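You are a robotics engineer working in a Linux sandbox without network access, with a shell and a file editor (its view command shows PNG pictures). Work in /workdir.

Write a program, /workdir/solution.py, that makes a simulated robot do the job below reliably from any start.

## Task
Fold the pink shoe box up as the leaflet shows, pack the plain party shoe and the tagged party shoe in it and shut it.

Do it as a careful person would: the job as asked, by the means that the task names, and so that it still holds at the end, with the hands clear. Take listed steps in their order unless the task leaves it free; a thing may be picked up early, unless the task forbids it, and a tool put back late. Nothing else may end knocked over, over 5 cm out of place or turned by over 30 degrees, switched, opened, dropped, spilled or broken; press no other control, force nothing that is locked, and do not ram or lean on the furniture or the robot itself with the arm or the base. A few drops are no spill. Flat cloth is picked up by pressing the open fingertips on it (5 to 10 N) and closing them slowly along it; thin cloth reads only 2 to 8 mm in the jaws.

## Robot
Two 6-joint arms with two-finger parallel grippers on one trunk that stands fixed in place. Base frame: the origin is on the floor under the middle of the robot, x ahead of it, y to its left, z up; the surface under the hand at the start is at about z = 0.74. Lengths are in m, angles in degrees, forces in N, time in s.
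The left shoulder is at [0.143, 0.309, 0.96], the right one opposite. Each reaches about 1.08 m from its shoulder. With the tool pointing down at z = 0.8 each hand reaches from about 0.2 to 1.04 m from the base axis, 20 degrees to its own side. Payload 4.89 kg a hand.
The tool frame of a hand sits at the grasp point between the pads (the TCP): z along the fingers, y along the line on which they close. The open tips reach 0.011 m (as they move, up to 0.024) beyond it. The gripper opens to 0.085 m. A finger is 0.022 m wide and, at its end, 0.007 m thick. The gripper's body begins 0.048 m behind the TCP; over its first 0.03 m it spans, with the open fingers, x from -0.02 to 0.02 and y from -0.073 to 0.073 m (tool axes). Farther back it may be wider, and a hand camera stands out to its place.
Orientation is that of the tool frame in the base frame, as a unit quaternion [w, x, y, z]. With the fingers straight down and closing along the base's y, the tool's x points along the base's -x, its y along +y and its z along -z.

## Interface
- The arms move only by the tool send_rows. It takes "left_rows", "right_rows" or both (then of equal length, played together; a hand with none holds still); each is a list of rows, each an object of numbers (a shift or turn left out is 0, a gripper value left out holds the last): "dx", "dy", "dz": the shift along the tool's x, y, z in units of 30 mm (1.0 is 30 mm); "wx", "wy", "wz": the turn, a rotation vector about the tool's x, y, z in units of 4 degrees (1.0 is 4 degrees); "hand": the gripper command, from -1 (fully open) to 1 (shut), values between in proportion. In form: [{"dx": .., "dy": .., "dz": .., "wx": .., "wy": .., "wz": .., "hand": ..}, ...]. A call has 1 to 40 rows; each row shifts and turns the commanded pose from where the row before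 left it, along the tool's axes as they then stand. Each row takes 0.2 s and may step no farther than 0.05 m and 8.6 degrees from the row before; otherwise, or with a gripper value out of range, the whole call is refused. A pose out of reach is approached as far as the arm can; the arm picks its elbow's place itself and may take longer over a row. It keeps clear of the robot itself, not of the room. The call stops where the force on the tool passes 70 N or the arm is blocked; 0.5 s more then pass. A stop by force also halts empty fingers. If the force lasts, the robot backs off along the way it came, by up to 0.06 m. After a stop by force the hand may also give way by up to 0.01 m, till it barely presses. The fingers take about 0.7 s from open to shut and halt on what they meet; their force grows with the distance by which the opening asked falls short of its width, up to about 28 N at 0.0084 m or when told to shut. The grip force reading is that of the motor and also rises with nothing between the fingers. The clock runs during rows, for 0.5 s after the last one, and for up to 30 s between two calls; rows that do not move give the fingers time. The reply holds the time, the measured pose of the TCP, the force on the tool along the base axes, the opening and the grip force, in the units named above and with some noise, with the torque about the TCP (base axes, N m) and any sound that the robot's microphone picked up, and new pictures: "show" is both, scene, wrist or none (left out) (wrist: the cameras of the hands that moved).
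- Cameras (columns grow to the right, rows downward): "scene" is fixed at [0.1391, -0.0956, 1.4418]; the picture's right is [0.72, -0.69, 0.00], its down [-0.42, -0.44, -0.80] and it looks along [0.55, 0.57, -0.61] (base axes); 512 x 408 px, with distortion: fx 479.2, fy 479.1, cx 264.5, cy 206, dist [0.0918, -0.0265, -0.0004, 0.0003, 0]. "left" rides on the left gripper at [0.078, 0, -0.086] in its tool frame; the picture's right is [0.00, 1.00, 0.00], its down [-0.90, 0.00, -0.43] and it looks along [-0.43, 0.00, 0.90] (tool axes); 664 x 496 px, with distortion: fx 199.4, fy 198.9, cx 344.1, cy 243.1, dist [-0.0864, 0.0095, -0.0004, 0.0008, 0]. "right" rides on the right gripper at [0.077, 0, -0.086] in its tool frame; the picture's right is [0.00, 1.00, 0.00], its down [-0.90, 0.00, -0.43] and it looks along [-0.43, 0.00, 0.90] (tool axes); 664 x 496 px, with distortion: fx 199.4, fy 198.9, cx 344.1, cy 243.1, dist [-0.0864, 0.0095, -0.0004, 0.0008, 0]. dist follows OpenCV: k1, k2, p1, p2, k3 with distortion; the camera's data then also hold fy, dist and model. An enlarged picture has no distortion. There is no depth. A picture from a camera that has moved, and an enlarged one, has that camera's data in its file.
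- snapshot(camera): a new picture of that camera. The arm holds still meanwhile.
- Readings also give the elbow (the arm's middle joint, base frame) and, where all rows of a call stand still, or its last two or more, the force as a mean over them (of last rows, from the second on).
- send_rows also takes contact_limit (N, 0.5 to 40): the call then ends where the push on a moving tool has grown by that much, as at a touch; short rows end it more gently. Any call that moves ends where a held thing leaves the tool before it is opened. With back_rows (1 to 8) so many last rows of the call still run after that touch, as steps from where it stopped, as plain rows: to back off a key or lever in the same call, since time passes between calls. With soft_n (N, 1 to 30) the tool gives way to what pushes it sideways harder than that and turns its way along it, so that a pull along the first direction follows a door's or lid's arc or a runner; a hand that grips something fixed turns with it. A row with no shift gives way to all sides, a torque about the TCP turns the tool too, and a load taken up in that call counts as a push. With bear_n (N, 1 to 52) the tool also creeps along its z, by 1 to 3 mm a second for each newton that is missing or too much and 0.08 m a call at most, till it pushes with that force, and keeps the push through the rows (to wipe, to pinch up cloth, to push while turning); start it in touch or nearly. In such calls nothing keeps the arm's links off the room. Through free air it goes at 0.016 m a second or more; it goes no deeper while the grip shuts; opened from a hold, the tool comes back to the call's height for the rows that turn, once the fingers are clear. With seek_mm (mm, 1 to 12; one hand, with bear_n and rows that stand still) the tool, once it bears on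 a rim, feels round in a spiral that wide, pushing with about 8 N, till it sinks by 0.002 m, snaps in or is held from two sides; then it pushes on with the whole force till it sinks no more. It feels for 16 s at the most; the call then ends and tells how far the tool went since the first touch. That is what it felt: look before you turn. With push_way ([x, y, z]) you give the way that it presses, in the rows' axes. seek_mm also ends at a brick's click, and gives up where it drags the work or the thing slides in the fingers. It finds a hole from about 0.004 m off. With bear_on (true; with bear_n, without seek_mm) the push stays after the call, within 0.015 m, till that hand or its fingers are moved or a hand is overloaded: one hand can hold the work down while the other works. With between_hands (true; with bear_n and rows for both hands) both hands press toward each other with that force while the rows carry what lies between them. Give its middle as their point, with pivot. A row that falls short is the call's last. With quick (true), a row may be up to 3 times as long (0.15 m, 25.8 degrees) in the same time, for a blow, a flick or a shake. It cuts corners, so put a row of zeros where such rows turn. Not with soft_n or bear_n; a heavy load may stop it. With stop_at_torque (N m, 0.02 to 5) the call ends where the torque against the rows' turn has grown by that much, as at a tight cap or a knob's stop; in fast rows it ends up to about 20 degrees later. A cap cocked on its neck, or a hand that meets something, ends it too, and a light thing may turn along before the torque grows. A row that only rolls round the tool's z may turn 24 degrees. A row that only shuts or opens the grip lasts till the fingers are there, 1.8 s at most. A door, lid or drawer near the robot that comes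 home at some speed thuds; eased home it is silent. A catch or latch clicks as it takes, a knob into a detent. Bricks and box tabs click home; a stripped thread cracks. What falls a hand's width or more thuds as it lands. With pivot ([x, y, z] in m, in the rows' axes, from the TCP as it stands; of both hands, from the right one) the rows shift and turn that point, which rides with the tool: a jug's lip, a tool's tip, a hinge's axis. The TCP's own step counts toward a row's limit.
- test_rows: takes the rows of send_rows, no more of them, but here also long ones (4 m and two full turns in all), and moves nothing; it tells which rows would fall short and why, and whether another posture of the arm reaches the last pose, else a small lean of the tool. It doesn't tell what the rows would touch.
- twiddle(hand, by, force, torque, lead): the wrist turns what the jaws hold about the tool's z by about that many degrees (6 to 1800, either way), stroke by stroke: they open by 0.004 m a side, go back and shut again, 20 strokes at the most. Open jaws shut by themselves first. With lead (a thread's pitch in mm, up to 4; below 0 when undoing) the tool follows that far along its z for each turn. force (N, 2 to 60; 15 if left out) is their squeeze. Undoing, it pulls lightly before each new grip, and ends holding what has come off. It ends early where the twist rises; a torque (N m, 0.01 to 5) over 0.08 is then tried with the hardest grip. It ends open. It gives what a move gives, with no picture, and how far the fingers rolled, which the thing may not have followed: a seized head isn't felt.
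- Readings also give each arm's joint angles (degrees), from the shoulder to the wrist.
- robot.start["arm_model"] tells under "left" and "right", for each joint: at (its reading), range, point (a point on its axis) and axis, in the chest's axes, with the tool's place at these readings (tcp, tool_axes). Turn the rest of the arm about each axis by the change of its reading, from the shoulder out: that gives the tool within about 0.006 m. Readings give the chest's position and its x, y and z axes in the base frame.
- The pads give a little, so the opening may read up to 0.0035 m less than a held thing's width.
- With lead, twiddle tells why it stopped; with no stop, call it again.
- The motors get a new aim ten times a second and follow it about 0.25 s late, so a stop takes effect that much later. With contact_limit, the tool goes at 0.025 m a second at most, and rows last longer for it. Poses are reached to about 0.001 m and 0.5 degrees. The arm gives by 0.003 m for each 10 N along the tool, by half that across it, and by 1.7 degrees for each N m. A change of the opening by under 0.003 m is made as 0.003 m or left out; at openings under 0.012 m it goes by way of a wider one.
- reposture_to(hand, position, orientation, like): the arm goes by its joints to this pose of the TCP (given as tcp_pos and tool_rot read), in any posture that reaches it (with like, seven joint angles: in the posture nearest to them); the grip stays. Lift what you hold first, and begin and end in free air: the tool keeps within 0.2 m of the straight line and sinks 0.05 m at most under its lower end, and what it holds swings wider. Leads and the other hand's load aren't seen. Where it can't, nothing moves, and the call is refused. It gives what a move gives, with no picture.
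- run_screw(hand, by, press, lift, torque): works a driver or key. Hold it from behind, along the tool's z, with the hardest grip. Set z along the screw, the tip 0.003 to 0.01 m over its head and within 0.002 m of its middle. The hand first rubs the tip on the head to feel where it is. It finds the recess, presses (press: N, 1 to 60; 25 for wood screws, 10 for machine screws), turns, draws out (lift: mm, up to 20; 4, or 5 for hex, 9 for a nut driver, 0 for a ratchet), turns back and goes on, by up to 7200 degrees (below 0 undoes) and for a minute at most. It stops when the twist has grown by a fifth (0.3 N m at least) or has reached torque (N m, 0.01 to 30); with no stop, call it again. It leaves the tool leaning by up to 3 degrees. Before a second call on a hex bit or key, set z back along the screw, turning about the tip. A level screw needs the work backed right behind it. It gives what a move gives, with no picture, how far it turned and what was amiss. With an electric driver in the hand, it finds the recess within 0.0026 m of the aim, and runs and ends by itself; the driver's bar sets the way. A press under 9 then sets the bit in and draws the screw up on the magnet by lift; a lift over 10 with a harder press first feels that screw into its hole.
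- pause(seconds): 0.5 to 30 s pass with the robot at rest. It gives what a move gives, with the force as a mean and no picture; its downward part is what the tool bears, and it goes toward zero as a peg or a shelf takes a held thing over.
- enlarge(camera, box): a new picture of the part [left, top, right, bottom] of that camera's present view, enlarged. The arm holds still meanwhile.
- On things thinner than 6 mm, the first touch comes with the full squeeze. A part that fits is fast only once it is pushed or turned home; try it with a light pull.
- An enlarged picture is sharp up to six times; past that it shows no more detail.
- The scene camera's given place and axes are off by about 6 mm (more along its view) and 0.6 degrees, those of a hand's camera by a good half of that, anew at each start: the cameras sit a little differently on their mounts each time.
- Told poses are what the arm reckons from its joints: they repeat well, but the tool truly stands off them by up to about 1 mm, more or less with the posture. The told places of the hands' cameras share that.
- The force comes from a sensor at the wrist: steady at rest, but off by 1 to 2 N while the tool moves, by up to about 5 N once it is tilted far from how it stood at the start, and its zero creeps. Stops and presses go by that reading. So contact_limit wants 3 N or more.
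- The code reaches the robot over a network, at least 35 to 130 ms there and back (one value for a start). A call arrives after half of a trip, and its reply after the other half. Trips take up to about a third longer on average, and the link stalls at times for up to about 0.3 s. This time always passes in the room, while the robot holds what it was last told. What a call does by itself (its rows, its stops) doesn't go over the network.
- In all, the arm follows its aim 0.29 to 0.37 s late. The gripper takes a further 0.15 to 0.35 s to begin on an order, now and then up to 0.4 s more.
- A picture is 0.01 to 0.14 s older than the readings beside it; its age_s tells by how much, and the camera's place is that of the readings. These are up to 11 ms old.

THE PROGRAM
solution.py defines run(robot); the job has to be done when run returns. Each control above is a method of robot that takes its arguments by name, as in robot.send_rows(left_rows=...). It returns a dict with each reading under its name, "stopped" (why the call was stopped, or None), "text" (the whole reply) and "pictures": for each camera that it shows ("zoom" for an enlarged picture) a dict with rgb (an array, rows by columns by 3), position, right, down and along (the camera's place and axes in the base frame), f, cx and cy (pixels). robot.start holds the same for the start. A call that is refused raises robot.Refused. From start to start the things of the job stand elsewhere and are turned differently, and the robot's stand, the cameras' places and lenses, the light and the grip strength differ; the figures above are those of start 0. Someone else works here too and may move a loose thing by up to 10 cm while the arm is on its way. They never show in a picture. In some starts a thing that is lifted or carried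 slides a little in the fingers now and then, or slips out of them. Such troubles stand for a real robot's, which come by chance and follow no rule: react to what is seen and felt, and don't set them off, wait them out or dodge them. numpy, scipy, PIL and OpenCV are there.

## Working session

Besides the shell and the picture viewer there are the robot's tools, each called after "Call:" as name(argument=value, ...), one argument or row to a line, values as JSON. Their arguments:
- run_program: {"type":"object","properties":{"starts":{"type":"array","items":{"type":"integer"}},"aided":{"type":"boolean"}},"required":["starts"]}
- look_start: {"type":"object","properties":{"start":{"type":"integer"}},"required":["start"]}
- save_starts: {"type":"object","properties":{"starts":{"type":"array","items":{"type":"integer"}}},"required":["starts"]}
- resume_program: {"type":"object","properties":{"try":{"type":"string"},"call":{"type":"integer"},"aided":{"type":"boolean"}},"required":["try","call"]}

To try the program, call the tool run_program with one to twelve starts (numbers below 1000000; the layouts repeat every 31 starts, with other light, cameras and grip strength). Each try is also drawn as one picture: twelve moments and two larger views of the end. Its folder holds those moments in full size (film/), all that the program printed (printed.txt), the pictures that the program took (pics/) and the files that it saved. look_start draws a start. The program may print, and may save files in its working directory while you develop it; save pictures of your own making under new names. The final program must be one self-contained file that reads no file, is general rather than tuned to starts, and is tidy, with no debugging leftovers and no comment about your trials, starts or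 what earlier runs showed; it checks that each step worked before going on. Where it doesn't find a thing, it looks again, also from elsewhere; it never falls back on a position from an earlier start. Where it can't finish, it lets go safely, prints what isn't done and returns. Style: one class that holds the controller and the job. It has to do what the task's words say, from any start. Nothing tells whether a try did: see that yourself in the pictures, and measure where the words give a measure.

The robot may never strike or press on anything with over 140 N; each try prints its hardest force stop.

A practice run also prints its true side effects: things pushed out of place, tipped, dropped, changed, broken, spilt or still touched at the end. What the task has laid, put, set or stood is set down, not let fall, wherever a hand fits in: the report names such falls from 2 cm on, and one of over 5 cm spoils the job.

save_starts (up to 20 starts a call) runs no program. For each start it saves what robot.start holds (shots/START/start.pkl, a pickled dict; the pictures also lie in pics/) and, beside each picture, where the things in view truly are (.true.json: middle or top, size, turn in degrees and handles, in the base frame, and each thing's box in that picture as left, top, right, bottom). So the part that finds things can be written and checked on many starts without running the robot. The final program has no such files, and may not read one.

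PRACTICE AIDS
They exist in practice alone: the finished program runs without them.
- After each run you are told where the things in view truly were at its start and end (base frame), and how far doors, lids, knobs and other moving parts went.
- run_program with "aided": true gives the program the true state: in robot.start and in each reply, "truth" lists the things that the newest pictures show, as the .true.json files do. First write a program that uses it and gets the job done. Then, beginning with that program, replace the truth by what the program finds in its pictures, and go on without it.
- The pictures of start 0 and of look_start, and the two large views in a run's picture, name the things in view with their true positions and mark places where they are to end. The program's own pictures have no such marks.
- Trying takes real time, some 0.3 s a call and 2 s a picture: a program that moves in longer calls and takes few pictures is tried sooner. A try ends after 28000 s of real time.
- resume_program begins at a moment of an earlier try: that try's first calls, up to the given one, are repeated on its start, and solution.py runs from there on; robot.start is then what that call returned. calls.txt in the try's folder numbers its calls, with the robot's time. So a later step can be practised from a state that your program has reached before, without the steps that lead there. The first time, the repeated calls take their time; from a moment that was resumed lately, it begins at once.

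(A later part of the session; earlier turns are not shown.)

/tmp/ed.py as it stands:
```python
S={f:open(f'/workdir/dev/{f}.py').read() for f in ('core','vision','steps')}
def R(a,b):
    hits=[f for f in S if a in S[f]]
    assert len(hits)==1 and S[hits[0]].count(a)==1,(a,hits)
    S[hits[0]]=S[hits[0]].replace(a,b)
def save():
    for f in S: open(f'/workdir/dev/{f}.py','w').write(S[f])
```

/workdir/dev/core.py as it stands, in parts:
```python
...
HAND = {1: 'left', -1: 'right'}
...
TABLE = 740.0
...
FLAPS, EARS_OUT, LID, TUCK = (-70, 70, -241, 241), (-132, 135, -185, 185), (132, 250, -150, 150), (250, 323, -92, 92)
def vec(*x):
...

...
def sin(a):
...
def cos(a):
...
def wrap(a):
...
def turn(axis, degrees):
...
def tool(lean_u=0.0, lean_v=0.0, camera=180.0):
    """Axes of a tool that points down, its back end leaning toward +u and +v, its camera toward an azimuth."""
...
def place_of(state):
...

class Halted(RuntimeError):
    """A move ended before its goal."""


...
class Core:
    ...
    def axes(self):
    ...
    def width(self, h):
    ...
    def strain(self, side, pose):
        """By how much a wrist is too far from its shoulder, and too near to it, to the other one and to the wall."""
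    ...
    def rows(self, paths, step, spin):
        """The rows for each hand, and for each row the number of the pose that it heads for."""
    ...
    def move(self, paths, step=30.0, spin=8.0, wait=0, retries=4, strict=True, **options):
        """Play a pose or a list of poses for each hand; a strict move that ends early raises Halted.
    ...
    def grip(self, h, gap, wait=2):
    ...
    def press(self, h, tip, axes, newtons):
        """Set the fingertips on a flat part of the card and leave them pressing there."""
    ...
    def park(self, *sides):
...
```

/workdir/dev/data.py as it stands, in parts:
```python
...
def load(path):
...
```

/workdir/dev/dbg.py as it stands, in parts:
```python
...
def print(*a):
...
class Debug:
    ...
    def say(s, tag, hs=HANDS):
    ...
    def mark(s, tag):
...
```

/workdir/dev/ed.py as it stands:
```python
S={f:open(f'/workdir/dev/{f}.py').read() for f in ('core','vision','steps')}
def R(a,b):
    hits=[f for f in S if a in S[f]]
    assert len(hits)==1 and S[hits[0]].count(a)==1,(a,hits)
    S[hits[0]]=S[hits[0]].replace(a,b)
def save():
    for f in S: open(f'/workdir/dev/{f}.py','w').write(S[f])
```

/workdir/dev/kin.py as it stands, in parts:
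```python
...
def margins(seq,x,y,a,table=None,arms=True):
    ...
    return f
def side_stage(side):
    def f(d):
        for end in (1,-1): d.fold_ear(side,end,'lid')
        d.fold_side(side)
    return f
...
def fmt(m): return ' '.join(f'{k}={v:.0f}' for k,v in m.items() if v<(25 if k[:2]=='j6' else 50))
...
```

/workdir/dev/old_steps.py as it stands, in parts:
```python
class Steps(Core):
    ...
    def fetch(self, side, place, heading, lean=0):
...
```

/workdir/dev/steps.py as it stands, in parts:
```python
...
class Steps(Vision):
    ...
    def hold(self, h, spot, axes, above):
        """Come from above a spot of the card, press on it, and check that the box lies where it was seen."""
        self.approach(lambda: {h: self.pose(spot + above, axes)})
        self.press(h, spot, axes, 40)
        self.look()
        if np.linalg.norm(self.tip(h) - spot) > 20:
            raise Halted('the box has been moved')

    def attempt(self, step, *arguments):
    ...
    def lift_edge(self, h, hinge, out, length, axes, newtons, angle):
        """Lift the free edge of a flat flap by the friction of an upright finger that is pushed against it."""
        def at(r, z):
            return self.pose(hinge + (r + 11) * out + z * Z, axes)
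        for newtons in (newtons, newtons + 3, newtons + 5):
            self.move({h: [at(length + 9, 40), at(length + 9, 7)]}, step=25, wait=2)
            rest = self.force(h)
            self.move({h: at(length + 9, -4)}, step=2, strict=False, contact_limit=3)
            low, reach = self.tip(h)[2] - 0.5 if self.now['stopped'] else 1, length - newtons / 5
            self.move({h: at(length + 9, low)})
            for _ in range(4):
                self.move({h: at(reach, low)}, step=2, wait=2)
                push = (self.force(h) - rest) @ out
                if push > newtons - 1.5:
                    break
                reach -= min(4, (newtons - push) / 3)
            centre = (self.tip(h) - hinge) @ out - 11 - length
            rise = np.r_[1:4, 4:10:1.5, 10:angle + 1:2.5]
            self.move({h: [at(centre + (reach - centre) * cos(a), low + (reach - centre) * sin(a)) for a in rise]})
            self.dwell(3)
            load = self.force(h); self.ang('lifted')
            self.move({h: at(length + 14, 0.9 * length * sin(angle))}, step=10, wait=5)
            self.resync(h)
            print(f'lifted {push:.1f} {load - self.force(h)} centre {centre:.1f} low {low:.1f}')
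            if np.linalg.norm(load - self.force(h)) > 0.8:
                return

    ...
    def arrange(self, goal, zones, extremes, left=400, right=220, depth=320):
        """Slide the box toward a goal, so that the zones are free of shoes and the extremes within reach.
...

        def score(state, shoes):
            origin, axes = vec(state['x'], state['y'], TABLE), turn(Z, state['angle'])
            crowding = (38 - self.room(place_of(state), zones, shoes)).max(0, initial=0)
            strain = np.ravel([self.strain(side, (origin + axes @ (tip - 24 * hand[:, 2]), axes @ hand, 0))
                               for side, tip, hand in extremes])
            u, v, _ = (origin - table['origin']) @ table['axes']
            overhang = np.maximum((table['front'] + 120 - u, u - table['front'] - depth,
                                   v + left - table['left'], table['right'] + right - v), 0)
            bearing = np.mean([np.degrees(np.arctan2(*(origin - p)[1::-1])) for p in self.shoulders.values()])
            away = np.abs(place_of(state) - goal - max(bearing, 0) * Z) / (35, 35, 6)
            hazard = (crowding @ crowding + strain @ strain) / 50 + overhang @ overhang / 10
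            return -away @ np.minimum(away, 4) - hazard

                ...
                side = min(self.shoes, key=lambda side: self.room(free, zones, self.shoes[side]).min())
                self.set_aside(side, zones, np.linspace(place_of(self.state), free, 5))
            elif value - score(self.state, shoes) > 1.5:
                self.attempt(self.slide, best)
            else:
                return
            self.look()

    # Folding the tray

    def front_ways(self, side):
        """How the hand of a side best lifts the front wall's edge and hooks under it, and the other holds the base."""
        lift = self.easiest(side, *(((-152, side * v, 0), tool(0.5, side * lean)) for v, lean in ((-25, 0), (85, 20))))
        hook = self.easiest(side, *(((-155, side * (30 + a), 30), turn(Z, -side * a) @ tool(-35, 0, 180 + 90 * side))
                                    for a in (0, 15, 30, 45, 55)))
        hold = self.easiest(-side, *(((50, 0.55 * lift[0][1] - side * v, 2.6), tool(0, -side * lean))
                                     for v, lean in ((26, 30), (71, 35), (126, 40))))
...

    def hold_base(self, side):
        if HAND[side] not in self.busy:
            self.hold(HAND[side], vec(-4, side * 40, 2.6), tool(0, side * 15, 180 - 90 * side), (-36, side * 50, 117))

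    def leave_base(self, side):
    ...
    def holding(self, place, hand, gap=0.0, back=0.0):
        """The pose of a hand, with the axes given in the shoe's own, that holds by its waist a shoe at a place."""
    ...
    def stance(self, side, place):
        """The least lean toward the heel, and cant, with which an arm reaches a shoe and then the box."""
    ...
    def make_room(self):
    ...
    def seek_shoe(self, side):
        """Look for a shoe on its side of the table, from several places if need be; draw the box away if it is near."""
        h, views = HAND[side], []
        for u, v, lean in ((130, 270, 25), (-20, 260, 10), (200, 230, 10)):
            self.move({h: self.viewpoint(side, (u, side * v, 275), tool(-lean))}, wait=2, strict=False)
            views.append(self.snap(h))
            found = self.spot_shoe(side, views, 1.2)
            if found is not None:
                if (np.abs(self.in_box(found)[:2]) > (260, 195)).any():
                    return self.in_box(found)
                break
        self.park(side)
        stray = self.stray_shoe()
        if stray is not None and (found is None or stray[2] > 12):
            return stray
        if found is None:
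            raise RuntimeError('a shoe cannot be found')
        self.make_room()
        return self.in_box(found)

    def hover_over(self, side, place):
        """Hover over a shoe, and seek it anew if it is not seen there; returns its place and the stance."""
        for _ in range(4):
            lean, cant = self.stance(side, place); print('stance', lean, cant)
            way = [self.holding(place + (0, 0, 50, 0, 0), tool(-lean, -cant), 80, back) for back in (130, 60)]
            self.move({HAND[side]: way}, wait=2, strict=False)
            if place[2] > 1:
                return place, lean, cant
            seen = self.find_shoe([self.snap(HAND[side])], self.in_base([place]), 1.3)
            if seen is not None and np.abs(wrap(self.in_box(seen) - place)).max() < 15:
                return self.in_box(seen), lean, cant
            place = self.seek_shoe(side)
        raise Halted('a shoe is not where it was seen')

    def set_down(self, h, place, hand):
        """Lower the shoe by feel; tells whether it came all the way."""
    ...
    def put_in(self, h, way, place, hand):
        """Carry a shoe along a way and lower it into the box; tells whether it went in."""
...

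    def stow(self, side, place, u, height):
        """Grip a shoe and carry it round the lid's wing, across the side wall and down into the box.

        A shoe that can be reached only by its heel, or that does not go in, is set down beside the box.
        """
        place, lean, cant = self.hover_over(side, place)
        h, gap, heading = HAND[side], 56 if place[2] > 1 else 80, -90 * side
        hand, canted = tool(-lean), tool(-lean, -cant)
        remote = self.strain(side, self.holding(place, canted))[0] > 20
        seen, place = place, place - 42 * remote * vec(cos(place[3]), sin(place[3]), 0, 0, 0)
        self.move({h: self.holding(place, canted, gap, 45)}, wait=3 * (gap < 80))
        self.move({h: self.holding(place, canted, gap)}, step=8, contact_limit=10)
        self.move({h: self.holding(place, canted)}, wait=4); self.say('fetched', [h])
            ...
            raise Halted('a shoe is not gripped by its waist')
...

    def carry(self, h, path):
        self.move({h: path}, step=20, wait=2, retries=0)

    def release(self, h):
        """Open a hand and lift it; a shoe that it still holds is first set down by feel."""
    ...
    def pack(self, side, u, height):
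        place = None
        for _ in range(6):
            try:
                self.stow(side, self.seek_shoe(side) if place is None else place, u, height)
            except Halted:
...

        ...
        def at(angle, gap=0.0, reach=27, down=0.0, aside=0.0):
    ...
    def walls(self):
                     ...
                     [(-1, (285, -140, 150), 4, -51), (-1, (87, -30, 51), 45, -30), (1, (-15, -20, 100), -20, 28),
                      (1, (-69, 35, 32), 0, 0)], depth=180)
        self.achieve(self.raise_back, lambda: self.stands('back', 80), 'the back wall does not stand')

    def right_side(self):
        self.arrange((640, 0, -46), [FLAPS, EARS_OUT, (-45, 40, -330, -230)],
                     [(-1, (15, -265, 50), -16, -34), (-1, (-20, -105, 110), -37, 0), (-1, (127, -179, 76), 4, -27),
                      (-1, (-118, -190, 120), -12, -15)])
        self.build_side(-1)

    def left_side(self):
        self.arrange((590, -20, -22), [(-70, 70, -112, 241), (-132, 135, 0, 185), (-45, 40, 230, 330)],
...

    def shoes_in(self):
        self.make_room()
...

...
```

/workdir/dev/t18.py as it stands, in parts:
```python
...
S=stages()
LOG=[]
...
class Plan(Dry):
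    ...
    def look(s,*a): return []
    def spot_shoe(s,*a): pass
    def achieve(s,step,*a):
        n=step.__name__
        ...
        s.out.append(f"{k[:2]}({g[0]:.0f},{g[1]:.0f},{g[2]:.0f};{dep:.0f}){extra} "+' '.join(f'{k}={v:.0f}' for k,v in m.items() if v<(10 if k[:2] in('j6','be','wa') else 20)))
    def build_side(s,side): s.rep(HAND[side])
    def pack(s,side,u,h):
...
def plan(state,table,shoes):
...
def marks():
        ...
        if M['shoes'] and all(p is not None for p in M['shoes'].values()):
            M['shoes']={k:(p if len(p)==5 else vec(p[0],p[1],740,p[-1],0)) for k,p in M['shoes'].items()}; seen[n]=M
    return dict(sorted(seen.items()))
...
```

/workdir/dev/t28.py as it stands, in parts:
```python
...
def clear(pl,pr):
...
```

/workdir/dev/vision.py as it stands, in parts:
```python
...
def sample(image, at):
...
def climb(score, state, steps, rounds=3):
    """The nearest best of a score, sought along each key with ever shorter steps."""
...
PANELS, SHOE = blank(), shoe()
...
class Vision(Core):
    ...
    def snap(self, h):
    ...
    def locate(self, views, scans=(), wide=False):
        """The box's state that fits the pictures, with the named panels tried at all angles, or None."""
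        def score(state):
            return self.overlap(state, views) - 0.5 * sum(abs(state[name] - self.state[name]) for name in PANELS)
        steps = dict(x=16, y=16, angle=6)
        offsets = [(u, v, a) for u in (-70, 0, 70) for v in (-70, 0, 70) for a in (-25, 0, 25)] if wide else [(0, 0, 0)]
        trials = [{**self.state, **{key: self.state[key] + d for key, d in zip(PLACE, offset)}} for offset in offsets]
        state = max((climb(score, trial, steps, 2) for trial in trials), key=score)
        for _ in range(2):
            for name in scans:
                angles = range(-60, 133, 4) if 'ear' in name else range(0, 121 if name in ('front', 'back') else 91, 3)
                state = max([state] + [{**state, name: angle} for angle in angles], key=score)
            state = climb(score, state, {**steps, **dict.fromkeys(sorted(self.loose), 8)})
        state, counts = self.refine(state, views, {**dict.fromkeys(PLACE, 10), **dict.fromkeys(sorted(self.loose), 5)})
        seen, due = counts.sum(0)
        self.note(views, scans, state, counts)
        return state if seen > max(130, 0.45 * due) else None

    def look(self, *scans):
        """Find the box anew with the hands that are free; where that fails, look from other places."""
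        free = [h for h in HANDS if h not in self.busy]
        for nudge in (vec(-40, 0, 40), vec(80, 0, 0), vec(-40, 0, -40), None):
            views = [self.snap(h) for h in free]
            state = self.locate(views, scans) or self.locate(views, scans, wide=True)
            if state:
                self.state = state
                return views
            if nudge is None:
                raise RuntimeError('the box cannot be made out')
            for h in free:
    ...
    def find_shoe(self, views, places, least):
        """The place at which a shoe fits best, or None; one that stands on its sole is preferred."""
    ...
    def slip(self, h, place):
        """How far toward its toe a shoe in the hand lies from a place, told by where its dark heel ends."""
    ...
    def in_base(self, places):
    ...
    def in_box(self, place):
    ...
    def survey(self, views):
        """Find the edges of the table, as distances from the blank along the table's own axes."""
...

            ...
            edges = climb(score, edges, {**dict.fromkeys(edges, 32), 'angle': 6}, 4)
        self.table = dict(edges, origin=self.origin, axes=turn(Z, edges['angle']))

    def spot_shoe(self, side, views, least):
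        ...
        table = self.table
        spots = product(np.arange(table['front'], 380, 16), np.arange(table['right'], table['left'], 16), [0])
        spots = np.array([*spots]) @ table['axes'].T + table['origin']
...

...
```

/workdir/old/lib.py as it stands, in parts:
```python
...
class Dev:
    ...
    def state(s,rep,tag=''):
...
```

```bash
cd /workdir/dev; cat > /tmp/e.py <<'EOF'
from ed import *
R("(1, (-69, 35, 32), 0, 0)], depth=180)","(1, (-69, 35, 32), 0, 0)], right=330, depth=180)")
R('''    def hover_over(self, side, place):
        """Hover over a shoe, and seek it anew if it is not seen there; returns its place and the stance."""
        for _ in range(4):
            lean, cant = self.stance(side, place); print('stance', lean, cant)
            way = [self.holding(place + (0, 0, 50, 0, 0), tool(-lean, -cant), 80, back) for back in (130, 60)]
            self.move({HAND[side]: way}, wait=2, strict=False)
            if place[2] > 1:
                return place, lean, cant
            seen = self.find_shoe([self.snap(HAND[side])], self.in_base([place]), 1.3)
            if seen is not None and np.abs(wrap(self.in_box(seen) - place)).max() < 15:
                return self.in_box(seen), lean, cant
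            place = self.seek_shoe(side)
        raise Halted('a shoe is not where it was seen')
''','''    def hover_over(self, side, place):
        """Hover over a shoe and check that it is still there; returns its place and the stance."""
        lean, cant = self.stance(side, place); print('stance', lean, cant)
        way = [self.holding(place + (0, 0, 50, 0, 0), tool(-lean, -cant), 80, back) for back in (130, 60)]
        self.move({HAND[side]: way}, wait=2, strict=False)
        if place[2] > 1:
            return place, lean, cant
        seen = self.find_shoe([self.snap(HAND[side])], self.in_base([place]), 1.3)
        if seen is None or np.abs(wrap(self.in_box(seen) - place)).max() > 15:
            raise Halted('a shoe is not where it was seen')
        return self.in_box(seen), lean, cant
''')
i=S['steps'].index("    def stow("); j=S['steps'].index("    def carry(")
S['steps']=S['steps'][:i]+'''    def fetch(self, side, place, lean, cant):
        """Grip a shoe by its waist and lift it; tells whether it is so far off that only its heel is held."""
        h, gap, hand = HAND[side], 56 if place[2] > 1 else 80, tool(-lean, -cant)
        remote = self.strain(side, self.holding(place, hand))[0] > 20
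        spot = place - 42 * remote * vec(cos(place[3]), sin(place[3]), 0, 0, 0)
        self.move({h: self.holding(spot, hand, gap, 45)}, wait=3 * (gap < 80))
        self.move({h: self.holding(spot, hand, gap)}, step=8, contact_limit=10)
        self.move({h: self.holding(spot, hand)}, wait=4); self.say('fetched', [h])
        if not 30 < self.width(h) < 54 or (place[2] < 1 and abs(self.slip(h, place)) > 25):
            raise Halted('a shoe is not gripped by its waist')
        self.move({h: self.holding(spot + (0, 0, 84 if at_box(spot) else 12, 0, 0), hand)}, retries=0)
        return remote

    def leave_shoe(self, h, place, hand):
        self.grip(h, 54, 3)
        self.move({h: [self.holding(place + (du, 0, dz, 0, 0), hand, 54) for du, dz in ((0, 42), (-10, 88))]}, step=15)

    def put_down(self, h, way, hand):
        """Carry a shoe along a way and set it on the table at the way's end."""
        self.move({h: [self.holding(step, hand) for step in way]}, step=20, retries=0)
        place = vec(*way[-1][:2], -2, *way[-1][3:])
        self.set_down(h, place, hand)
        self.leave_shoe(h, place, hand)

    def stow(self, side, place, u, height):
        """Carry a shoe round the lid's wing, across the side wall and down into the box.

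        A shoe that can be reached only by its heel, or that does not go in, is set down beside the box.
        """
        place, lean, cant = self.hover_over(side, place)
        h, hand, heading = HAND[side], tool(-lean), -90 * side
        way = [(40, side * 255, 12, 0, 0), (-25, side * 235, 40, 0, 0), (-35, side * 190, 84, heading / 3, 0),
               (-30, side * 100, 84, heading, 0), (min(u, -12), 0, 84, heading, 0)]
        goal = vec(u, 0, 2.6 + height, heading, 0)
        if self.fetch(side, place, lean, cant):
            self.put_down(h, way[:1], hand)
        elif self.put_in(h, way[4 * at_box(place):], goal, hand):
            self.leave_shoe(h, goal, hand)
        else:
            self.put_down(h, way[::-1], hand)

    def set_aside(self, side, zones, way):
        """Move a shoe to the nearest free spot of the table that the zones do not touch on the box's way."""
        h, table, old = HAND[side], self.table, self.shoes[side]
        spots = product(table['front'] + np.arange(120, 400, 15), np.arange(table['right'] + 70, table['left'] - 150, 15), [0])
        places = np.array([(*table['origin'] + table['axes'] @ spot, table['angle'], 0) for spot in spots])
        room = np.min([self.room(box, zones, places) for box in way], (0, 2))
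        cost = np.linalg.norm(places[:, :2] - old[:2], axis=1) + 20 * np.maximum(55 - room, 0)
        new = self.in_box(places[cost.argmin()]); print('aside', old, places[cost.argmin()], room[cost.argmin()])
        try:
            place, lean, cant = self.hover_over(side, self.in_box(old))
            self.fetch(side, place, lean, cant)
            self.put_down(h, [new + (0, 0, 12, 0, 0)], tool(-lean, -cant))
        except Halted:
            self.release(h)
        self.spot_shoe(side, [self.snap(h)], 1.2)
        self.park(side)

'''+S['steps'][j:]
R('''class Halted(''','''def at_box(place):
    """Whether a shoe's place in the box frame is in, on or close by the box."""
    return abs(place[1]) < 170 and place[0] < 70


class Halted(''')
R("        for _ in range(6):\n            try:\n                self.stow","        for _ in range(8):\n            try:\n                self.stow")
R("        self.make_room()\n        return self.in_box(found)","        self.make_room()\n        return self.in_box(self.shoes[side])")
save()
EOF
PYTHONPATH=. python3 /tmp/e.py
cat > t31.py <<'EOF'
"dry plan with the planner's scores"
from t18 import *
import builtins
A=[]
NS['print']=lambda *a,**k: LOG.append(a) if a[0]=='front' else A.append(a) if a[0]=='arrange' else builtins.print(*a) if a[0]=='aside' else None
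def aside(s,side,zones,way):
    s.robot.place(s); s.robot.rows.clear(); s.thick=42; s.hover_over=lambda side,place:(place,*s.stance(side,place))
    s.leave_shoe=lambda h,place,hand: (s.shoes.__setitem__(side,s.in_base([place])[0]),Steps.leave_shoe(s,h,place,hand))
    Steps.set_aside(s,side,zones,way); s.thick=3; r=s.robot.rows; del s.leave_shoe
    seq=np.array([[(h[0]-s.origin)@s.axes for h in row] for row in r])[::2],np.array([[s.axes.T@h[1] for h in row] for row in r])[::2]
    s.out.append(f'ASIDE{side} '+fmt(margins(seq,*place_of(s.state),s.table)))
Plan.set_aside=aside; place_of=NS['place_of']
for n,M in marks().items():
    if len(sys.argv)>1 and str(n) not in sys.argv: continue
    A.clear(); p=plan(M['state'],M['table'],M['shoes'])
    first={}
    for a in A: first.setdefault(a[1],a)
    builtins.print(n,' '.join(f"{a[6]:.0f}({a[8]:.0f})/{min(a[7],default=0):.0f}" for a in list(first.values())[:4]), p if 'ASIDE' in p or len(sys.argv)>1 else '')
EOF
time python3 t31.py 0 15 20 9 3
```

```text
aside [646.5 183.6 740.   21.6   0. ] [758.3 725.6 740.    0.9   0. ] 58.09897697961676
0 -69(-56)/31 -36(-36)/142 -39(-39)/79 -36(-36)/217 fr(548,477,2;176) | ASIDE-1 farR=-346 arms=-20| ba(554,426,-26;181) bench=-45| ri(638,318,-25;264) bench=9| le(590,318,-0;216) | lshoe0/0 | rshoe30/20 farR=-271 arms=-60 links=-85| sh(641,252,-22;266) 
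3 -0(-0)/39 -1(-0)/37 -0(-0)/93 -0(-0)/80 fr(615,0,-71;160) | ba(630,6,-45;166) | ri(651,-12,-42;194) bench=5| le(591,-21,-22;158) | lshoe0/0 | rshoe0/0 | sh(597,-24,-24;164) 
9 -10(-10)/38 -7(-7)/36 -11(-11)/116 -10(-10)/37 fr(674,-139,-59;152) | ba(674,-91,-45;118) | ri(692,-73,-44;119) | le(647,-118,-21;118) wall=-0| lshoe45/0 farL=19| rshoe0/0 | sh(665,-100,-22;118) 
aside [ 533.6 -162.2  740.   300.     0. ] [ 550.7 -311.7  740.   -44.3    0. ] 57.79024523900922
15 -12(-0)/23 -0(-0)/61 -0(-0)/150 -0(-0)/106 fr(628,34,-30;144) | ASIDE-1 | ba(631,10,-44;163) | ri(643,10,-45;171) | le(589,-20,-22;154) | lshoe25/0 | rshoe0/0 | sh(595,-23,-24;160) 
aside [579.9 189.1 740.    5.6   0. ] [610.2 709.6 740.    0.8   0. ] 58.698789513033205
20 -79(-73)/36 -144(-39)/-7 -35(-35)/98 -36(-36)/241 fr(372,427,23;148)R arms=9 links=-36| ba(408,436,-15;184) nearL=7 bench=-2| ASIDE-1 farR=-325 arms=5 links=38| ri(546,274,-25;320) bench=6| le(546,274,-3;320) | lshoe0/0 | rshoe25/20 farR=-200 arms=-54 links=-92| sh(564,202,-32;337) nearL=-0 arms=15 links=-30
real	0m7.027s
user	0m7.120s
sys	0m0.100s
```

View /workdir/runs/100_start20/film/08_239s.png

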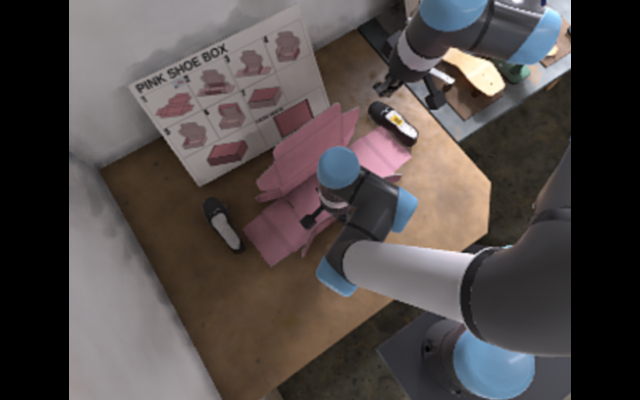

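```bash
cd /workdir/dev; cat > /tmp/e.py <<'EOF'
from ed import *
i=S['steps'].index("        def score(state, shoes):"); j=S['steps'].index("    # Folding the tray")
S['steps']=S['steps'][:i]+'''        def score(state):
            origin, axes = vec(state['x'], state['y'], TABLE), turn(Z, state['angle'])
            crowding = (38 - self.room(place_of(state), zones, [*self.shoes.values()])).max(0, initial=0)
            strain = np.ravel([self.strain(side, (origin + axes @ (tip - 24 * hand[:, 2]), axes @ hand, 0))
                               for side, tip, hand in extremes])
            u, v, _ = (origin - table['origin']) @ table['axes']
            overhang = np.maximum((table['front'] + 120 - u, u - table['front'] - depth,
                                   v + left - table['left'], table['right'] + right - v), 0)
            bearing = np.mean([np.degrees(np.arctan2(*(origin - p)[1::-1])) for p in self.shoulders.values()])
            away = np.abs(place_of(state) - goal - max(bearing, 0) * Z) / (35, 35, 6)
            hazard = (crowding @ crowding + strain @ strain) / 50 + overhang @ overhang / 10
            return -away @ np.minimum(away, 4) - hazard
        for _ in range(4):
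            starts = ({**self.state, 'angle': self.state['angle'] + a} for a in (0, -20, 20))
            best = max((climb(score, start, dict(x=24, y=24, angle=6), 4) for start in starts), key=score)
            way = np.linspace(place_of(self.state), place_of(best), 5)
            print('arrange', goal, way[0], round(score(self.state), 1), '->', way[-1], round(score(best), 1), self.room(way[-1], zones, [*self.shoes.values()]).min(1, initial=999), 0)
            touched = [side for side, place in self.shoes.items() if (self.room(way[-1], zones, place) < 26).any()]
            if touched:
                self.set_aside(touched[0], zones, way)
            elif score(best) - score(self.state) > 1.5:
                self.attempt(self.slide, way[-1])
            else:
                return
            self.look()

'''+S['steps'][j:]
i=S['steps'].index("    def set_aside("); j=S['steps'].index("        try:\n            place, lean, cant = self.hover_over(side, self.in_box(old))")
S['steps']=S['steps'][:i]+'''    def set_aside(self, side, zones, way):
        """Move a shoe to the nearest spot of bare table that the zones do not touch on the box's way."""
        h, old = HAND[side], self.shoes[side]
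        places = np.array([(*old[:2] + step, TABLE, self.table['angle'], 0)
                           for step in product(range(-300, 301, 15), repeat=2)])
        places = places[self.bare(places)]
        room = np.min([self.room(box, zones, places) for box in way], (0, 2))
        strain = [self.strain(side, self.holding(self.in_box(place), tool(-30))).sum() for place in places]
        cost = np.linalg.norm(places[:, :2] - old[:2], axis=1) + 10 * (np.maximum(60 - room, 0) + strain)
        new = self.in_box(places[cost.argmin()]); print('aside', old, places[cost.argmin()], room[cost.argmin()], len(places))
'''+S['steps'][j:]
R('''        self.table = dict(edges, origin=self.origin, axes=turn(Z, edges['angle']))
''','''        self.table = dict(edges, origin=self.origin, axes=turn(Z, edges['angle']), votes=votes)

    def bare(self, places):
        """At which places a shoe would stand on what was seen to be table, with some room all round."""
        ring = SHOE['ring'] * (1.15, 1.8, 0) @ self.table['axes'].T - self.table['origin']
        return (sample(self.table['votes'], (places[:, None, :2] + ring[:, :2] + 700) / 5) > 0).all(1)
''')
save()
EOF
PYTHONPATH=. python3 /tmp/e.py; cat data.py; cat > t32.py <<'EOF'
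"votes of the survey for a calibrate record"
from data import *
import glob
def votes_of(run):
    f=sorted(glob.glob(f'/workdir/runs/{run}/b_*.pkl'))[0]; d,views,B=load(f); d.state=B['state']; d.survey(views); return d.table
if __name__=='__main__':
    ims=[]
    for run in sys.argv[1:]:
        T=votes_of(run); v=T['votes']; ims.append(np.uint8(np.clip(128+60*v,0,255))[::-1])
        M=pickle.load(open(f'/workdir/runs/{run}/m_calibrate.pkl','rb'))
        for m in glob.glob(f'/workdir/runs/{run}/m_*.pkl'):
            M=pickle.load(open(m,'rb')); M['table']['votes']=v; pickle.dump(M,open(m,'wb'))
    cv2.imwrite('/workdir/pics/w.png',np.hstack(ims))
EOF
ls -d ../runs/*start0 ../runs/*start15 ../runs/*start46 ../runs/*start31 ../runs/*start62
```

```text
import sys,pickle,glob; sys.path.insert(0,'/workdir/dev')
import numpy as np, cv2
from mk import source
from layouts import layout
NS={}; exec(source(),NS); globals().update({k:v for k,v in NS.items() if not k.startswith('__')})
np.set_printoptions(precision=1, suppress=True, linewidth=220)
def start(s): return pickle.load(open(f'/workdir/shots/{s}/start.pkl','rb'))
def grid(ims,cols,W=498):
    ims=[cv2.resize(i,(W,int(W*i.shape[0]/i.shape[1])),interpolation=cv2.INTER_AREA) for i in ims]; H=max(i.shape[0] for i in ims)
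    ims=[np.pad(i,((0,H-i.shape[0]),(0,0),(0,0))) for i in ims]; ims+=[ims[0]*0]*(-len(ims)%cols)
    cv2.imwrite('/workdir/pics/w.png',np.vstack([np.hstack(ims[i:i+cols]) for i in range(0,len(ims),cols)]))
class Off(Steps):
    def __init__(s): s.greys={h:[] for h in HANDS}
    def move(s,*a,**k): pass
    def park(s,*a): pass
    def note(s,views,scans,state,counts): s.got=state; s.counts=counts
    def note_slip(s,h,view,place,best,score): s.score=score
    def note_shoe(s,views,score,place): s.got=place; s.score=score
def load(path):
    if not path.startswith('/'): path='/workdir/runs/'+path
    o=pickle.load(open(path,'rb')); v=Off(); v.state=o['prior']; v.loose=o['loose']; v.busy=o['busy']; v.table=o['table']; v.shoes=o['shoes']; v.packed=o.get('packed'); v.greys=o.get('greys',v.greys); views=[]
    for h,w,p in o['views']:
        v.now={h+'_gripper_width':w/1000}; views.append(v.view(h,dict(p,rgb=cv2.imdecode(p['rgb'],1))))
    return v,views,o
def draw(v,state,view,k=2,crop=True,dots=True,reach=3):
    im=cv2.resize(np.ascontiguousarray(view['rgb'][:,:,::-1]),None,fx=k,fy=k,interpolation=cv2.INTER_CUBIC)
    P,N,_=v.shape(state); px=v.faces(state,view,P,N)
    if dots:
        for p in px: cv2.circle(im,tuple(np.int32(((p+.5)*k-.5)*4)),3,(255,255,0),-1,shift=2)
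        for p in v.match(state,view,reach)[1]: cv2.circle(im,tuple(np.int32(((p+.5)*k-.5)*4)),5,(0,255,0),-1,shift=2)
    if crop:
        lo=np.clip(px.min(0)-15,0,None); hi=np.minimum(px.max(0)+15,(664,400)); lo,hi=np.int32(lo*k),np.int32(hi*k); im=im[lo[1]:hi[1],lo[0]:hi[0]]
    return im
def abbr(n): return ''.join(w[0] for w in n.split()).upper()
def pic(v,run,name,width=0):
    import json
    c=json.load(open(f'/workdir/runs/{run}/pics/{name}.json')); h=name.split('_')[1]
    v.now={h+'_gripper_width':width/1000}
    return v.view(h,{**{k:c[k] for k in ('position','right','down','along','f','fy','cx','cy','dist')},'rgb':cv2.imread(f'/workdir/runs/{run}/pics/{name}.png')[:,:,::-1]})
def shoe_im(v,w,pl,k=4,r=70):
    im=cv2.resize(np.ascontiguousarray(w['rgb'][:,:,::-1]),None,fx=k,fy=k,interpolation=cv2.INTER_CUBIC)
    im=np.uint8(255*(im/255)**.6)
    for c,P in zip(((0,255,0),(0,0,255),(255,255,0)),SHOE.values()):
        for q in v.shoe_pixels(w,pl[None],P)[0]: cv2.circle(im,tuple(np.int32((q+.5)*k)),2,c,-1)
    c=np.int32(v.see(v.state,w,pl[:3]+20*Z)*k); r*=k
    return np.pad(im,((r,r),(r,r),(0,0)))[c[1]:c[1]+2*r,c[0]:c[0]+2*r]
../runs/002_start0
../runs/048_start15
../runs/064_start15
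../runs/065_start15
../runs/068_start0
../runs/069_start0
../runs/070_start0
../runs/071_start31
../runs/072_start62
../runs/073_start62
../runs/084_start46
```

```bash
cd /workdir/dev; python3 t32.py 100_start20 084_start46 073_start62; python3 t31.py 0 15 20 9 3
```

```text
0 -69(0)/31 -53(0)/33 -40(0)/35 -55(0)/31 fr(548,477,2;176) | ba(497,453,-22;125) bench=-33| ri(599,444,-18;226) links=11| le(563,321,2;189) | lshoe0/0 | rshoe20/0 | sh(641,252,-22;266) 
3 -0(0)/39 -1(0)/37 -0(0)/93 -0(0)/80 fr(615,0,-71;160) | ba(630,6,-45;166) | ri(651,-12,-42;194) bench=5| le(591,-21,-22;158) | lshoe0/0 | rshoe0/0 | sh(597,-24,-24;164) 
9 -10(0)/38 -7(0)/36 -11(0)/116 -10(0)/37 fr(674,-139,-59;152) | ba(674,-91,-45;118) | ri(692,-73,-44;119) | le(647,-118,-21;118) wall=-0| lshoe45/0 farL=19| rshoe0/0 | sh(665,-100,-22;118) Traceback (most recent call last):
  File "/workdir/dev/t32.py", line 9, in <module>
    T=votes_of(run); v=T['votes']; ims.append(np.uint8(np.clip(128+60*v,0,255))[::-1])
  File "/workdir/dev/t32.py", line 5, in votes_of
    f=sorted(glob.glob(f'/workdir/runs/{run}/b_*.pkl'))[0]; d,views,B=load(f); d.state=B['state']; d.survey(views); return d.table
      ~~~~~~~~~~~~~~~~~~~~~~~~~~~~~~~~~~~~~~~~~~~~~~~~~^^^
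IndexError: list index out of range
Traceback (most recent call last):
  File "/workdir/dev/t31.py", line 15, in <module>
    A.clear(); p=plan(M['state'],M['table'],M['shoes'])
                 ~~~~^^^^^^^^^^^^^^^^^^^^^^^^^^^^^^^^^^
  File "/workdir/dev/t18.py", line 37, in plan
    for st in (d.walls,d.right_side,d.left_side,d.shoes_in,d.shut): st()
                                                                    ~~^^
  File "<string>", line 1310, in walls
  File "<string>", line 817, in arrange
  File "/workdir/dev/t31.py", line 9, in aside
    Steps.set_aside(s,side,zones,way); s.thick=3; r=s.robot.rows; del s.leave_shoe
    ~~~~~~~~~~~~~~~^^^^^^^^^^^^^^^^^^
  File "<string>", line 1149, in set_aside
  File "<string>", line 596, in bare
KeyError: 'votes'
```

View /workdir/pics/w.png

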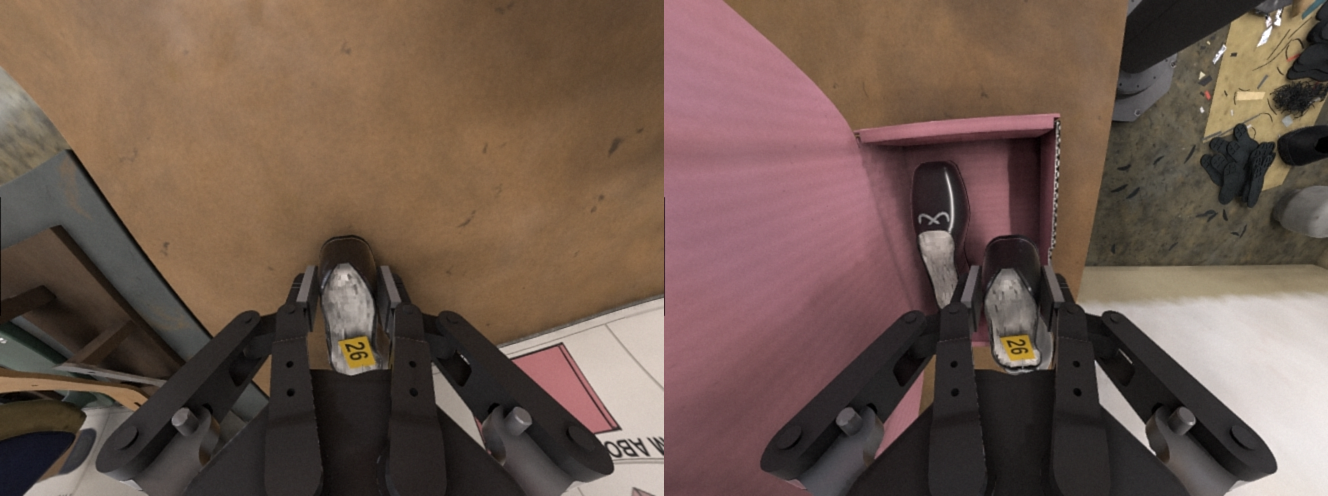

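```bash
cd /workdir/dev; python3 t32.py 100_start20 065_start15 068_start0; sed -i "s/seen\[n\]=M$/seen[n]=M if 'votes' in M['table'] or 'votes' not in seen.get(n,M)['table'] else seen[n]/" t18.py; python3 t31.py 0 15 20
```

```text
0 -68(0)/32 -53(0)/32 -40(0)/35 -54(0)/32 fr(549,476,2;172) | ba(498,452,-22;121) bench=-31| ri(600,443,-18;223) links=11| le(564,320,2;187) | lshoe0/0 | rshoe20/0 | sh(642,251,-22;265) 
aside [ 533.6 -162.2  740.   300.     0. ] [ 428.6 -207.2  740.   -44.3    0. ] 63.25269509036919 363
15 -12(0)/23 -4(0)/35 -0(0)/118 -0(0)/110 fr(628,34,-30;144) | ASIDE-1 | ba(631,10,-44;163) | ri(679,58,-43;164) | le(589,-20,-22;154) | lshoe25/0 | rshoe0/0 | sh(595,-23,-24;160) 
aside [579.9 189.1 740.    5.6   0. ] [414.9 114.1 740.    0.8   0. ] -16.018957076650207 171
20 -79(0)/36 -144(0)/-7 -35(0)/51 -40(0)/36 fr(372,427,23;148)R arms=9 links=-36| ba(408,436,-15;184) nearL=7 bench=-2| ASIDE-1 links=38| ri(546,394,1;322) bench=-33| le(546,274,-3;320) | lshoe0/0 | rshoe0/0 | sh(564,202,-32;337) nearL=-0 arms=15 links=-30
```

View /workdir/pics/w.png

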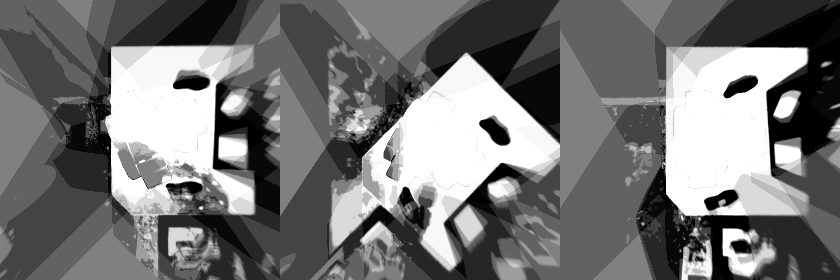

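```bash
cd /workdir/dev; cat > /tmp/e.py <<'EOF'
from ed import *
i=S['steps'].index("    def set_aside("); j=S['steps'].index("    def carry(")
S['steps']=S['steps'][:i]+'''    def set_aside(self, side, zones, way):
        """Move a shoe to a spot along the table's side edge that the zones do not touch on the box's way."""
        def cost(place):
            room = min(self.room(box, zones, place).min() for box in way)
            return self.strain(side, self.holding(self.in_box(place), tool(-30))).sum() + 2 * max(60 - room, 0)
        h, table = HAND[side], self.table
        v = table['left'] - 130 if side > 0 else table['right'] + 65
        spot = self.in_box(min((vec(*table['origin'] + table['axes'] @ (u, v, 0), table['angle'], 0)
                                for u in np.arange(table['front'] + 250, table['back'] - 110, 15)), key=cost))
        print('aside', self.shoes[side], self.in_base([spot])[0], cost(self.in_base([spot])[0]))
        try:
            place, lean, cant = self.hover_over(side, self.in_box(self.shoes[side]))
            lean = max(lean, self.stance(side, spot)[0])
            self.fetch(side, place, lean, cant)
            self.put_down(h, [spot + (0, 0, 12, 0, 0)], tool(-lean, -cant))
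        except Halted:
            self.release(h)
        self.spot_shoe(side, [self.snap(h)], 1.2)
        self.park(side)

'''+S['steps'][j:]
i=S['vision'].index("\n    def bare("); j=S['vision'].index("\n    def spot_shoe(")
S['vision']=S['vision'][:i]+S['vision'][j:]
R(", votes=votes)",")")
R("np.arange(table['front'], 380, 16)","np.arange(table['front'], table['back'] - 100, 16)")
# lift guard, look guard, arrangement with each new hold
R('''            self.move({h: at(length + 9, low)})
''','''            if low > 9:
                raise Halted('something lies beside a flap')
            self.move({h: at(length + 9, low)})
''')
R('''        self.press(h, spot, axes, 40)
        self.look()
''','''        self.press(h, spot, axes, 40)
        if len(self.busy) < 2:
            self.look()
''')
R('''    def hold_base(self, side):
        if HAND[side] not in self.busy:
''','''    def face(self, side):
        """Slide the box to where a side wall can be folded."""
        if side < 0:
            self.arrange((640, 0, -46), [FLAPS, EARS_OUT, (-45, 40, -330, -230)],
                         [(-1, (15, -265, 50), -16, -34), (-1, (-20, -105, 110), -37, 0),
                          (-1, (127, -179, 76), 4, -27), (-1, (-118, -190, 120), -12, -15)])
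        else:
            self.arrange((590, -20, -22), [(-70, 70, -112, 241), (-132, 135, 0, 185), (-45, 40, 230, 330)],
                         [(1, (15, 265, 50), -16, 34), (1, (127, 179, 76), 4, 27), (-1, (-4, -40, 36), 0, -15)],
                         left=455)

    def hold_base(self, side):
        """See to it that a hand holds the box down, at a place where the other can fold its wall."""
        if not self.busy:
            self.face(-side)
        if HAND[side] not in self.busy:
''')
i=S['steps'].index("    def right_side("); j=S['steps'].index("    def shoes_in(")
S['steps']=S['steps'][:i]+'''    def right_side(self):
        self.build_side(-1)

    def left_side(self):
        self.build_side(1)

'''+S['steps'][j:]
save()
EOF
PYTHONPATH=. python3 /tmp/e.py; sed -i 's/def build_side(s,side): s.rep(HAND\[side\])/def build_side(s,side): s.face(side); s.rep(HAND[side])/' t18.py; sed -i 's/^    def look(s,\*a): return \[\]\n    def hover_over/XX/' kin.py; python3 - <<'EOF'
s=open('kin.py').read()
s=s.replace("def side_stage(side):\n    def f(d):\n","def side_stage(side):\n    def f(d):\n        d.face=lambda side:None\n"); open('kin.py','w').write(s)
EOF
python3 t31.py 0 15 20
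```

```text
0 -68(0)/32 -53(0)/32 -40(0)/35 -54(0)/32 fr(549,476,2;172) | ba(498,452,-22;121) bench=-31| ri(600,443,-18;223) links=11| le(564,320,2;187) | lshoe0/0 | rshoe20/0 | sh(642,251,-22;265) 
aside [ 533.6 -162.2  740.   300.     0. ] [ 489.9 -259.4  740.   -44.3    0. ] 0.0
15 -12(0)/23 -2(0)/35 -0(0)/124 -0(0)/108 fr(628,34,-30;144) | ASIDE-1 | ba(631,10,-44;163) | ri(622,28,-50;144) | le(589,-20,-22;154) | lshoe25/0 | rshoe0/0 | sh(595,-23,-24;160) 
aside [579.9 189.1 740.    5.6   0. ] [748.7 121.6 740.    0.8   0. ] 0.0
20 -79(0)/36 -144(0)/-7 -35(0)/85 -47(0)/35 fr(372,427,23;148)R arms=9 links=-36| ba(408,436,-15;184) nearL=7 bench=-2| ASIDE-1 links=38| ri(546,274,-25;320) bench=6| le(546,274,-3;320) | lshoe0/0 | rshoe5/0 | sh(522,205,35;295) nearL=13 farR=19 bench=2
```

```bash
cd /workdir/dev; cat > /tmp/e.py <<'EOF'
from ed import *
R('''f'the {h} wall is not locked')
''','''f'the {h} wall is not locked')
        if self.busy:
            self.leave_base(-side)
''')
R("        except (RuntimeError, self.robot.Refused) as error:","        except (RuntimeError, ValueError, self.robot.Refused) as error:")
save()
EOF
PYTHONPATH=. python3 /tmp/e.py; cd ..; python3 - <<'EOF'
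import pickle
f='/workdir/runs/100_start20/m_walls.pkl'; M=pickle.load(open(f,'rb')); M['table'].pop('votes',None); pickle.dump(M,open(f,'wb'))
EOF
python3 dev/mk.py 100_start20 walls <<'EOF'
for step in 'right_side left_side shoes_in shut'.split():
    getattr(d, step)(); d.mark(step)
print('DONE')
EOF
grep -c "votes" dev/vision.py
```

```text
2
```

Call:
resume_program(
  try="100_start20",
  call=94,
  aided=true,
)

```text
start 20: the program ran to its end; ended at 846 s after 270 calls; force stops 0; side effects: none; picture: runs/101_start20/film.png
truly, at the start (base frame, m): pink shoe box middle [0.372, 0.426, 0.741], turned -67.0 degrees; plain party shoe middle [0.619, 0.697, 0.76], turned 2.0 degrees; pink shoe box inside top [0.375, 0.427, 0.743], turned -67.0 degrees; tagged party shoe middle [0.578, 0.189, 0.76], turned 2.0 degrees; steel shank middle [0.665, -0.027, 0.779], turned 180.0 degrees; leather sole middle [0.625, -0.105, 0.782], turned 180.0 degrees; sole rest middle [0.625, -0.08, 0.77], turned -180.0 degrees; pink shoe box right inner wall middle [0.454, 0.233, 0.741], turned to 0.0 degrees (shut 90.0, open 0.0); unsoled court shoe middle [0.625, -0.229, 0.83], turned -180.0 degrees; pink shoe box left inner wall middle [0.29, 0.618, 0.741], turned to 0.0 degrees (shut 90.0, open 0.0); pink shoe box right wall top middle [0.44, 0.265, 0.741], turned to 0.0 degrees (shut 90.0, open 0.0); pink shoe box left wall top middle [0.303, 0.587, 0.741], turned to 0.0 degrees (shut 90.0, open 0.0); pink shoe box left back ear middle [0.41, 0.59, 0.741], turned to 0.0 degrees (shut 90.0, open 0.0); pink shoe box right outer wall middle [0.427, 0.297, 0.741], turned to 0.0 degrees (shut 90.0, open 0.0); pink shoe box left outer wall middle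 [0.317, 0.555, 0.741], turned to 0.0 degrees (shut 90.0, open 0.0); pink shoe box right back ear middle [0.516, 0.34, 0.741], turned to 0.0 degrees (shut 90.0, open 0.0)
truly, at the end (base frame, m): pink shoe box right wall top middle [0.529, 0.101, 0.805], turned to 89.3 degrees (shut 90.0, open 0.0); pink shoe box left wall top middle [0.645, 0.277, 0.805], turned to 88.3 degrees (shut 90.0, open 0.0); pink shoe box right lid wing middle [0.532, 0.108, 0.78], turned to 88.0 degrees (shut 90.0, open 0.0); pink shoe box left lid wing middle [0.64, 0.272, 0.78], turned to 87.9 degrees (shut 90.0, open 0.0); pink shoe box right outer wall middle [0.527, 0.099, 0.773], turned to 89.6 degrees (shut 90.0, open 0.0); pink shoe box right inner wall middle [0.53, 0.104, 0.774], turned to 91.0 degrees (shut 90.0, open 0.0); pink shoe box left outer wall middle [0.646, 0.28, 0.773], turned to 89.6 degrees (shut 90.0, open 0.0); pink shoe box left inner wall middle [0.643, 0.274, 0.774], turned to 92.1 degrees (shut 90.0, open 0.0); pink shoe box lid middle [0.587, 0.189, 0.803], turned to 89.7 degrees (shut 90.0, open 0.0); leather sole middle [0.625, -0.105, 0.782], turned 180.0 degrees; leaflet middle [0.838, 0.486, 0.873], turned -92.0 degrees; pink shoe box tuck flap middle [0.531, 0.226, 0.774], turned to 90.0 degrees (shut 90.0, open 0.0); pink shoe box front wall middle [0.529, 0.228, 0.773], turned to 89.2 degrees (shut 90.0, open 0.0); pink shoe box back wall middle [0.644, 0.152, 0.773], turned to 91.2 degrees (shut 90.0, open 0.0); steel shank middle [0.665, -0.027, 0.779], turned 180.0 degrees; sole rest middle [0.625, -0.08, 0.77], turned -180.0 degrees
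truly, parts that move: pink shoe box right inner wall turns from 90 (shut) to 0 (open) degrees: 0 at the start, -0.1 to 121 on the way, 91 at the end; pink shoe box left inner wall turns from 90 (shut) to 0 (open) degrees: 0 at the start, 0 to 132.7 on the way, 92.1 at the end; pink shoe box right wall top turns from 90 (shut) to 0 (open) degrees: 0 at the start, -0.1 to 93.5 on the way, 89.3 at the end; pink shoe box left wall top turns from 90 (shut) to 0 (open) degrees: 0 at the start, -0.8 to 92.4 on the way, 88.3 at the end; pink shoe box left back ear turns from 90 (shut) to 0 (open) degrees: 0 at the start, -49.7 to 157.1 on the way, 89.6 at the end; pink shoe box right outer wall turns from 90 (shut) to 0 (open) degrees: 0 at the start, 0 to 90.9 on the way, 89.6 at the end; pink shoe box left outer wall turns from 90 (shut) to 0 (open) degrees: 0 at the start, 0 to 90.6 on the way, 89.6 at the end; pink shoe box right back ear turns from 90 (shut) to 0 (open) degrees: 0 at the start, -49.7 to 153.4 on the way, 89.6 at the end
[11] down |l [-15 319 19] F[ 0 -0 1] w44.3 STOP in row 3 (left hand): the force on the tool changed by as much as was asked; the commanded pose now lies on the row's line, as far along as the tool got
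[21] HALTED |r [ 228 -212 36] F[-0 1 5] w80.0 STOP in row 6 (right hand): the force on the tool changed by as much as was asked; the commanded pose now lies on the row's line, as far along as the tool
[36] down |r [ 380 -244 19] F[-0 -1 1] w44.1 STOP in row 3 (right hand): the force on the tool changed by as much as was asked; the commanded pose now lies on the row's line, as far along as the tool 
DONE
```

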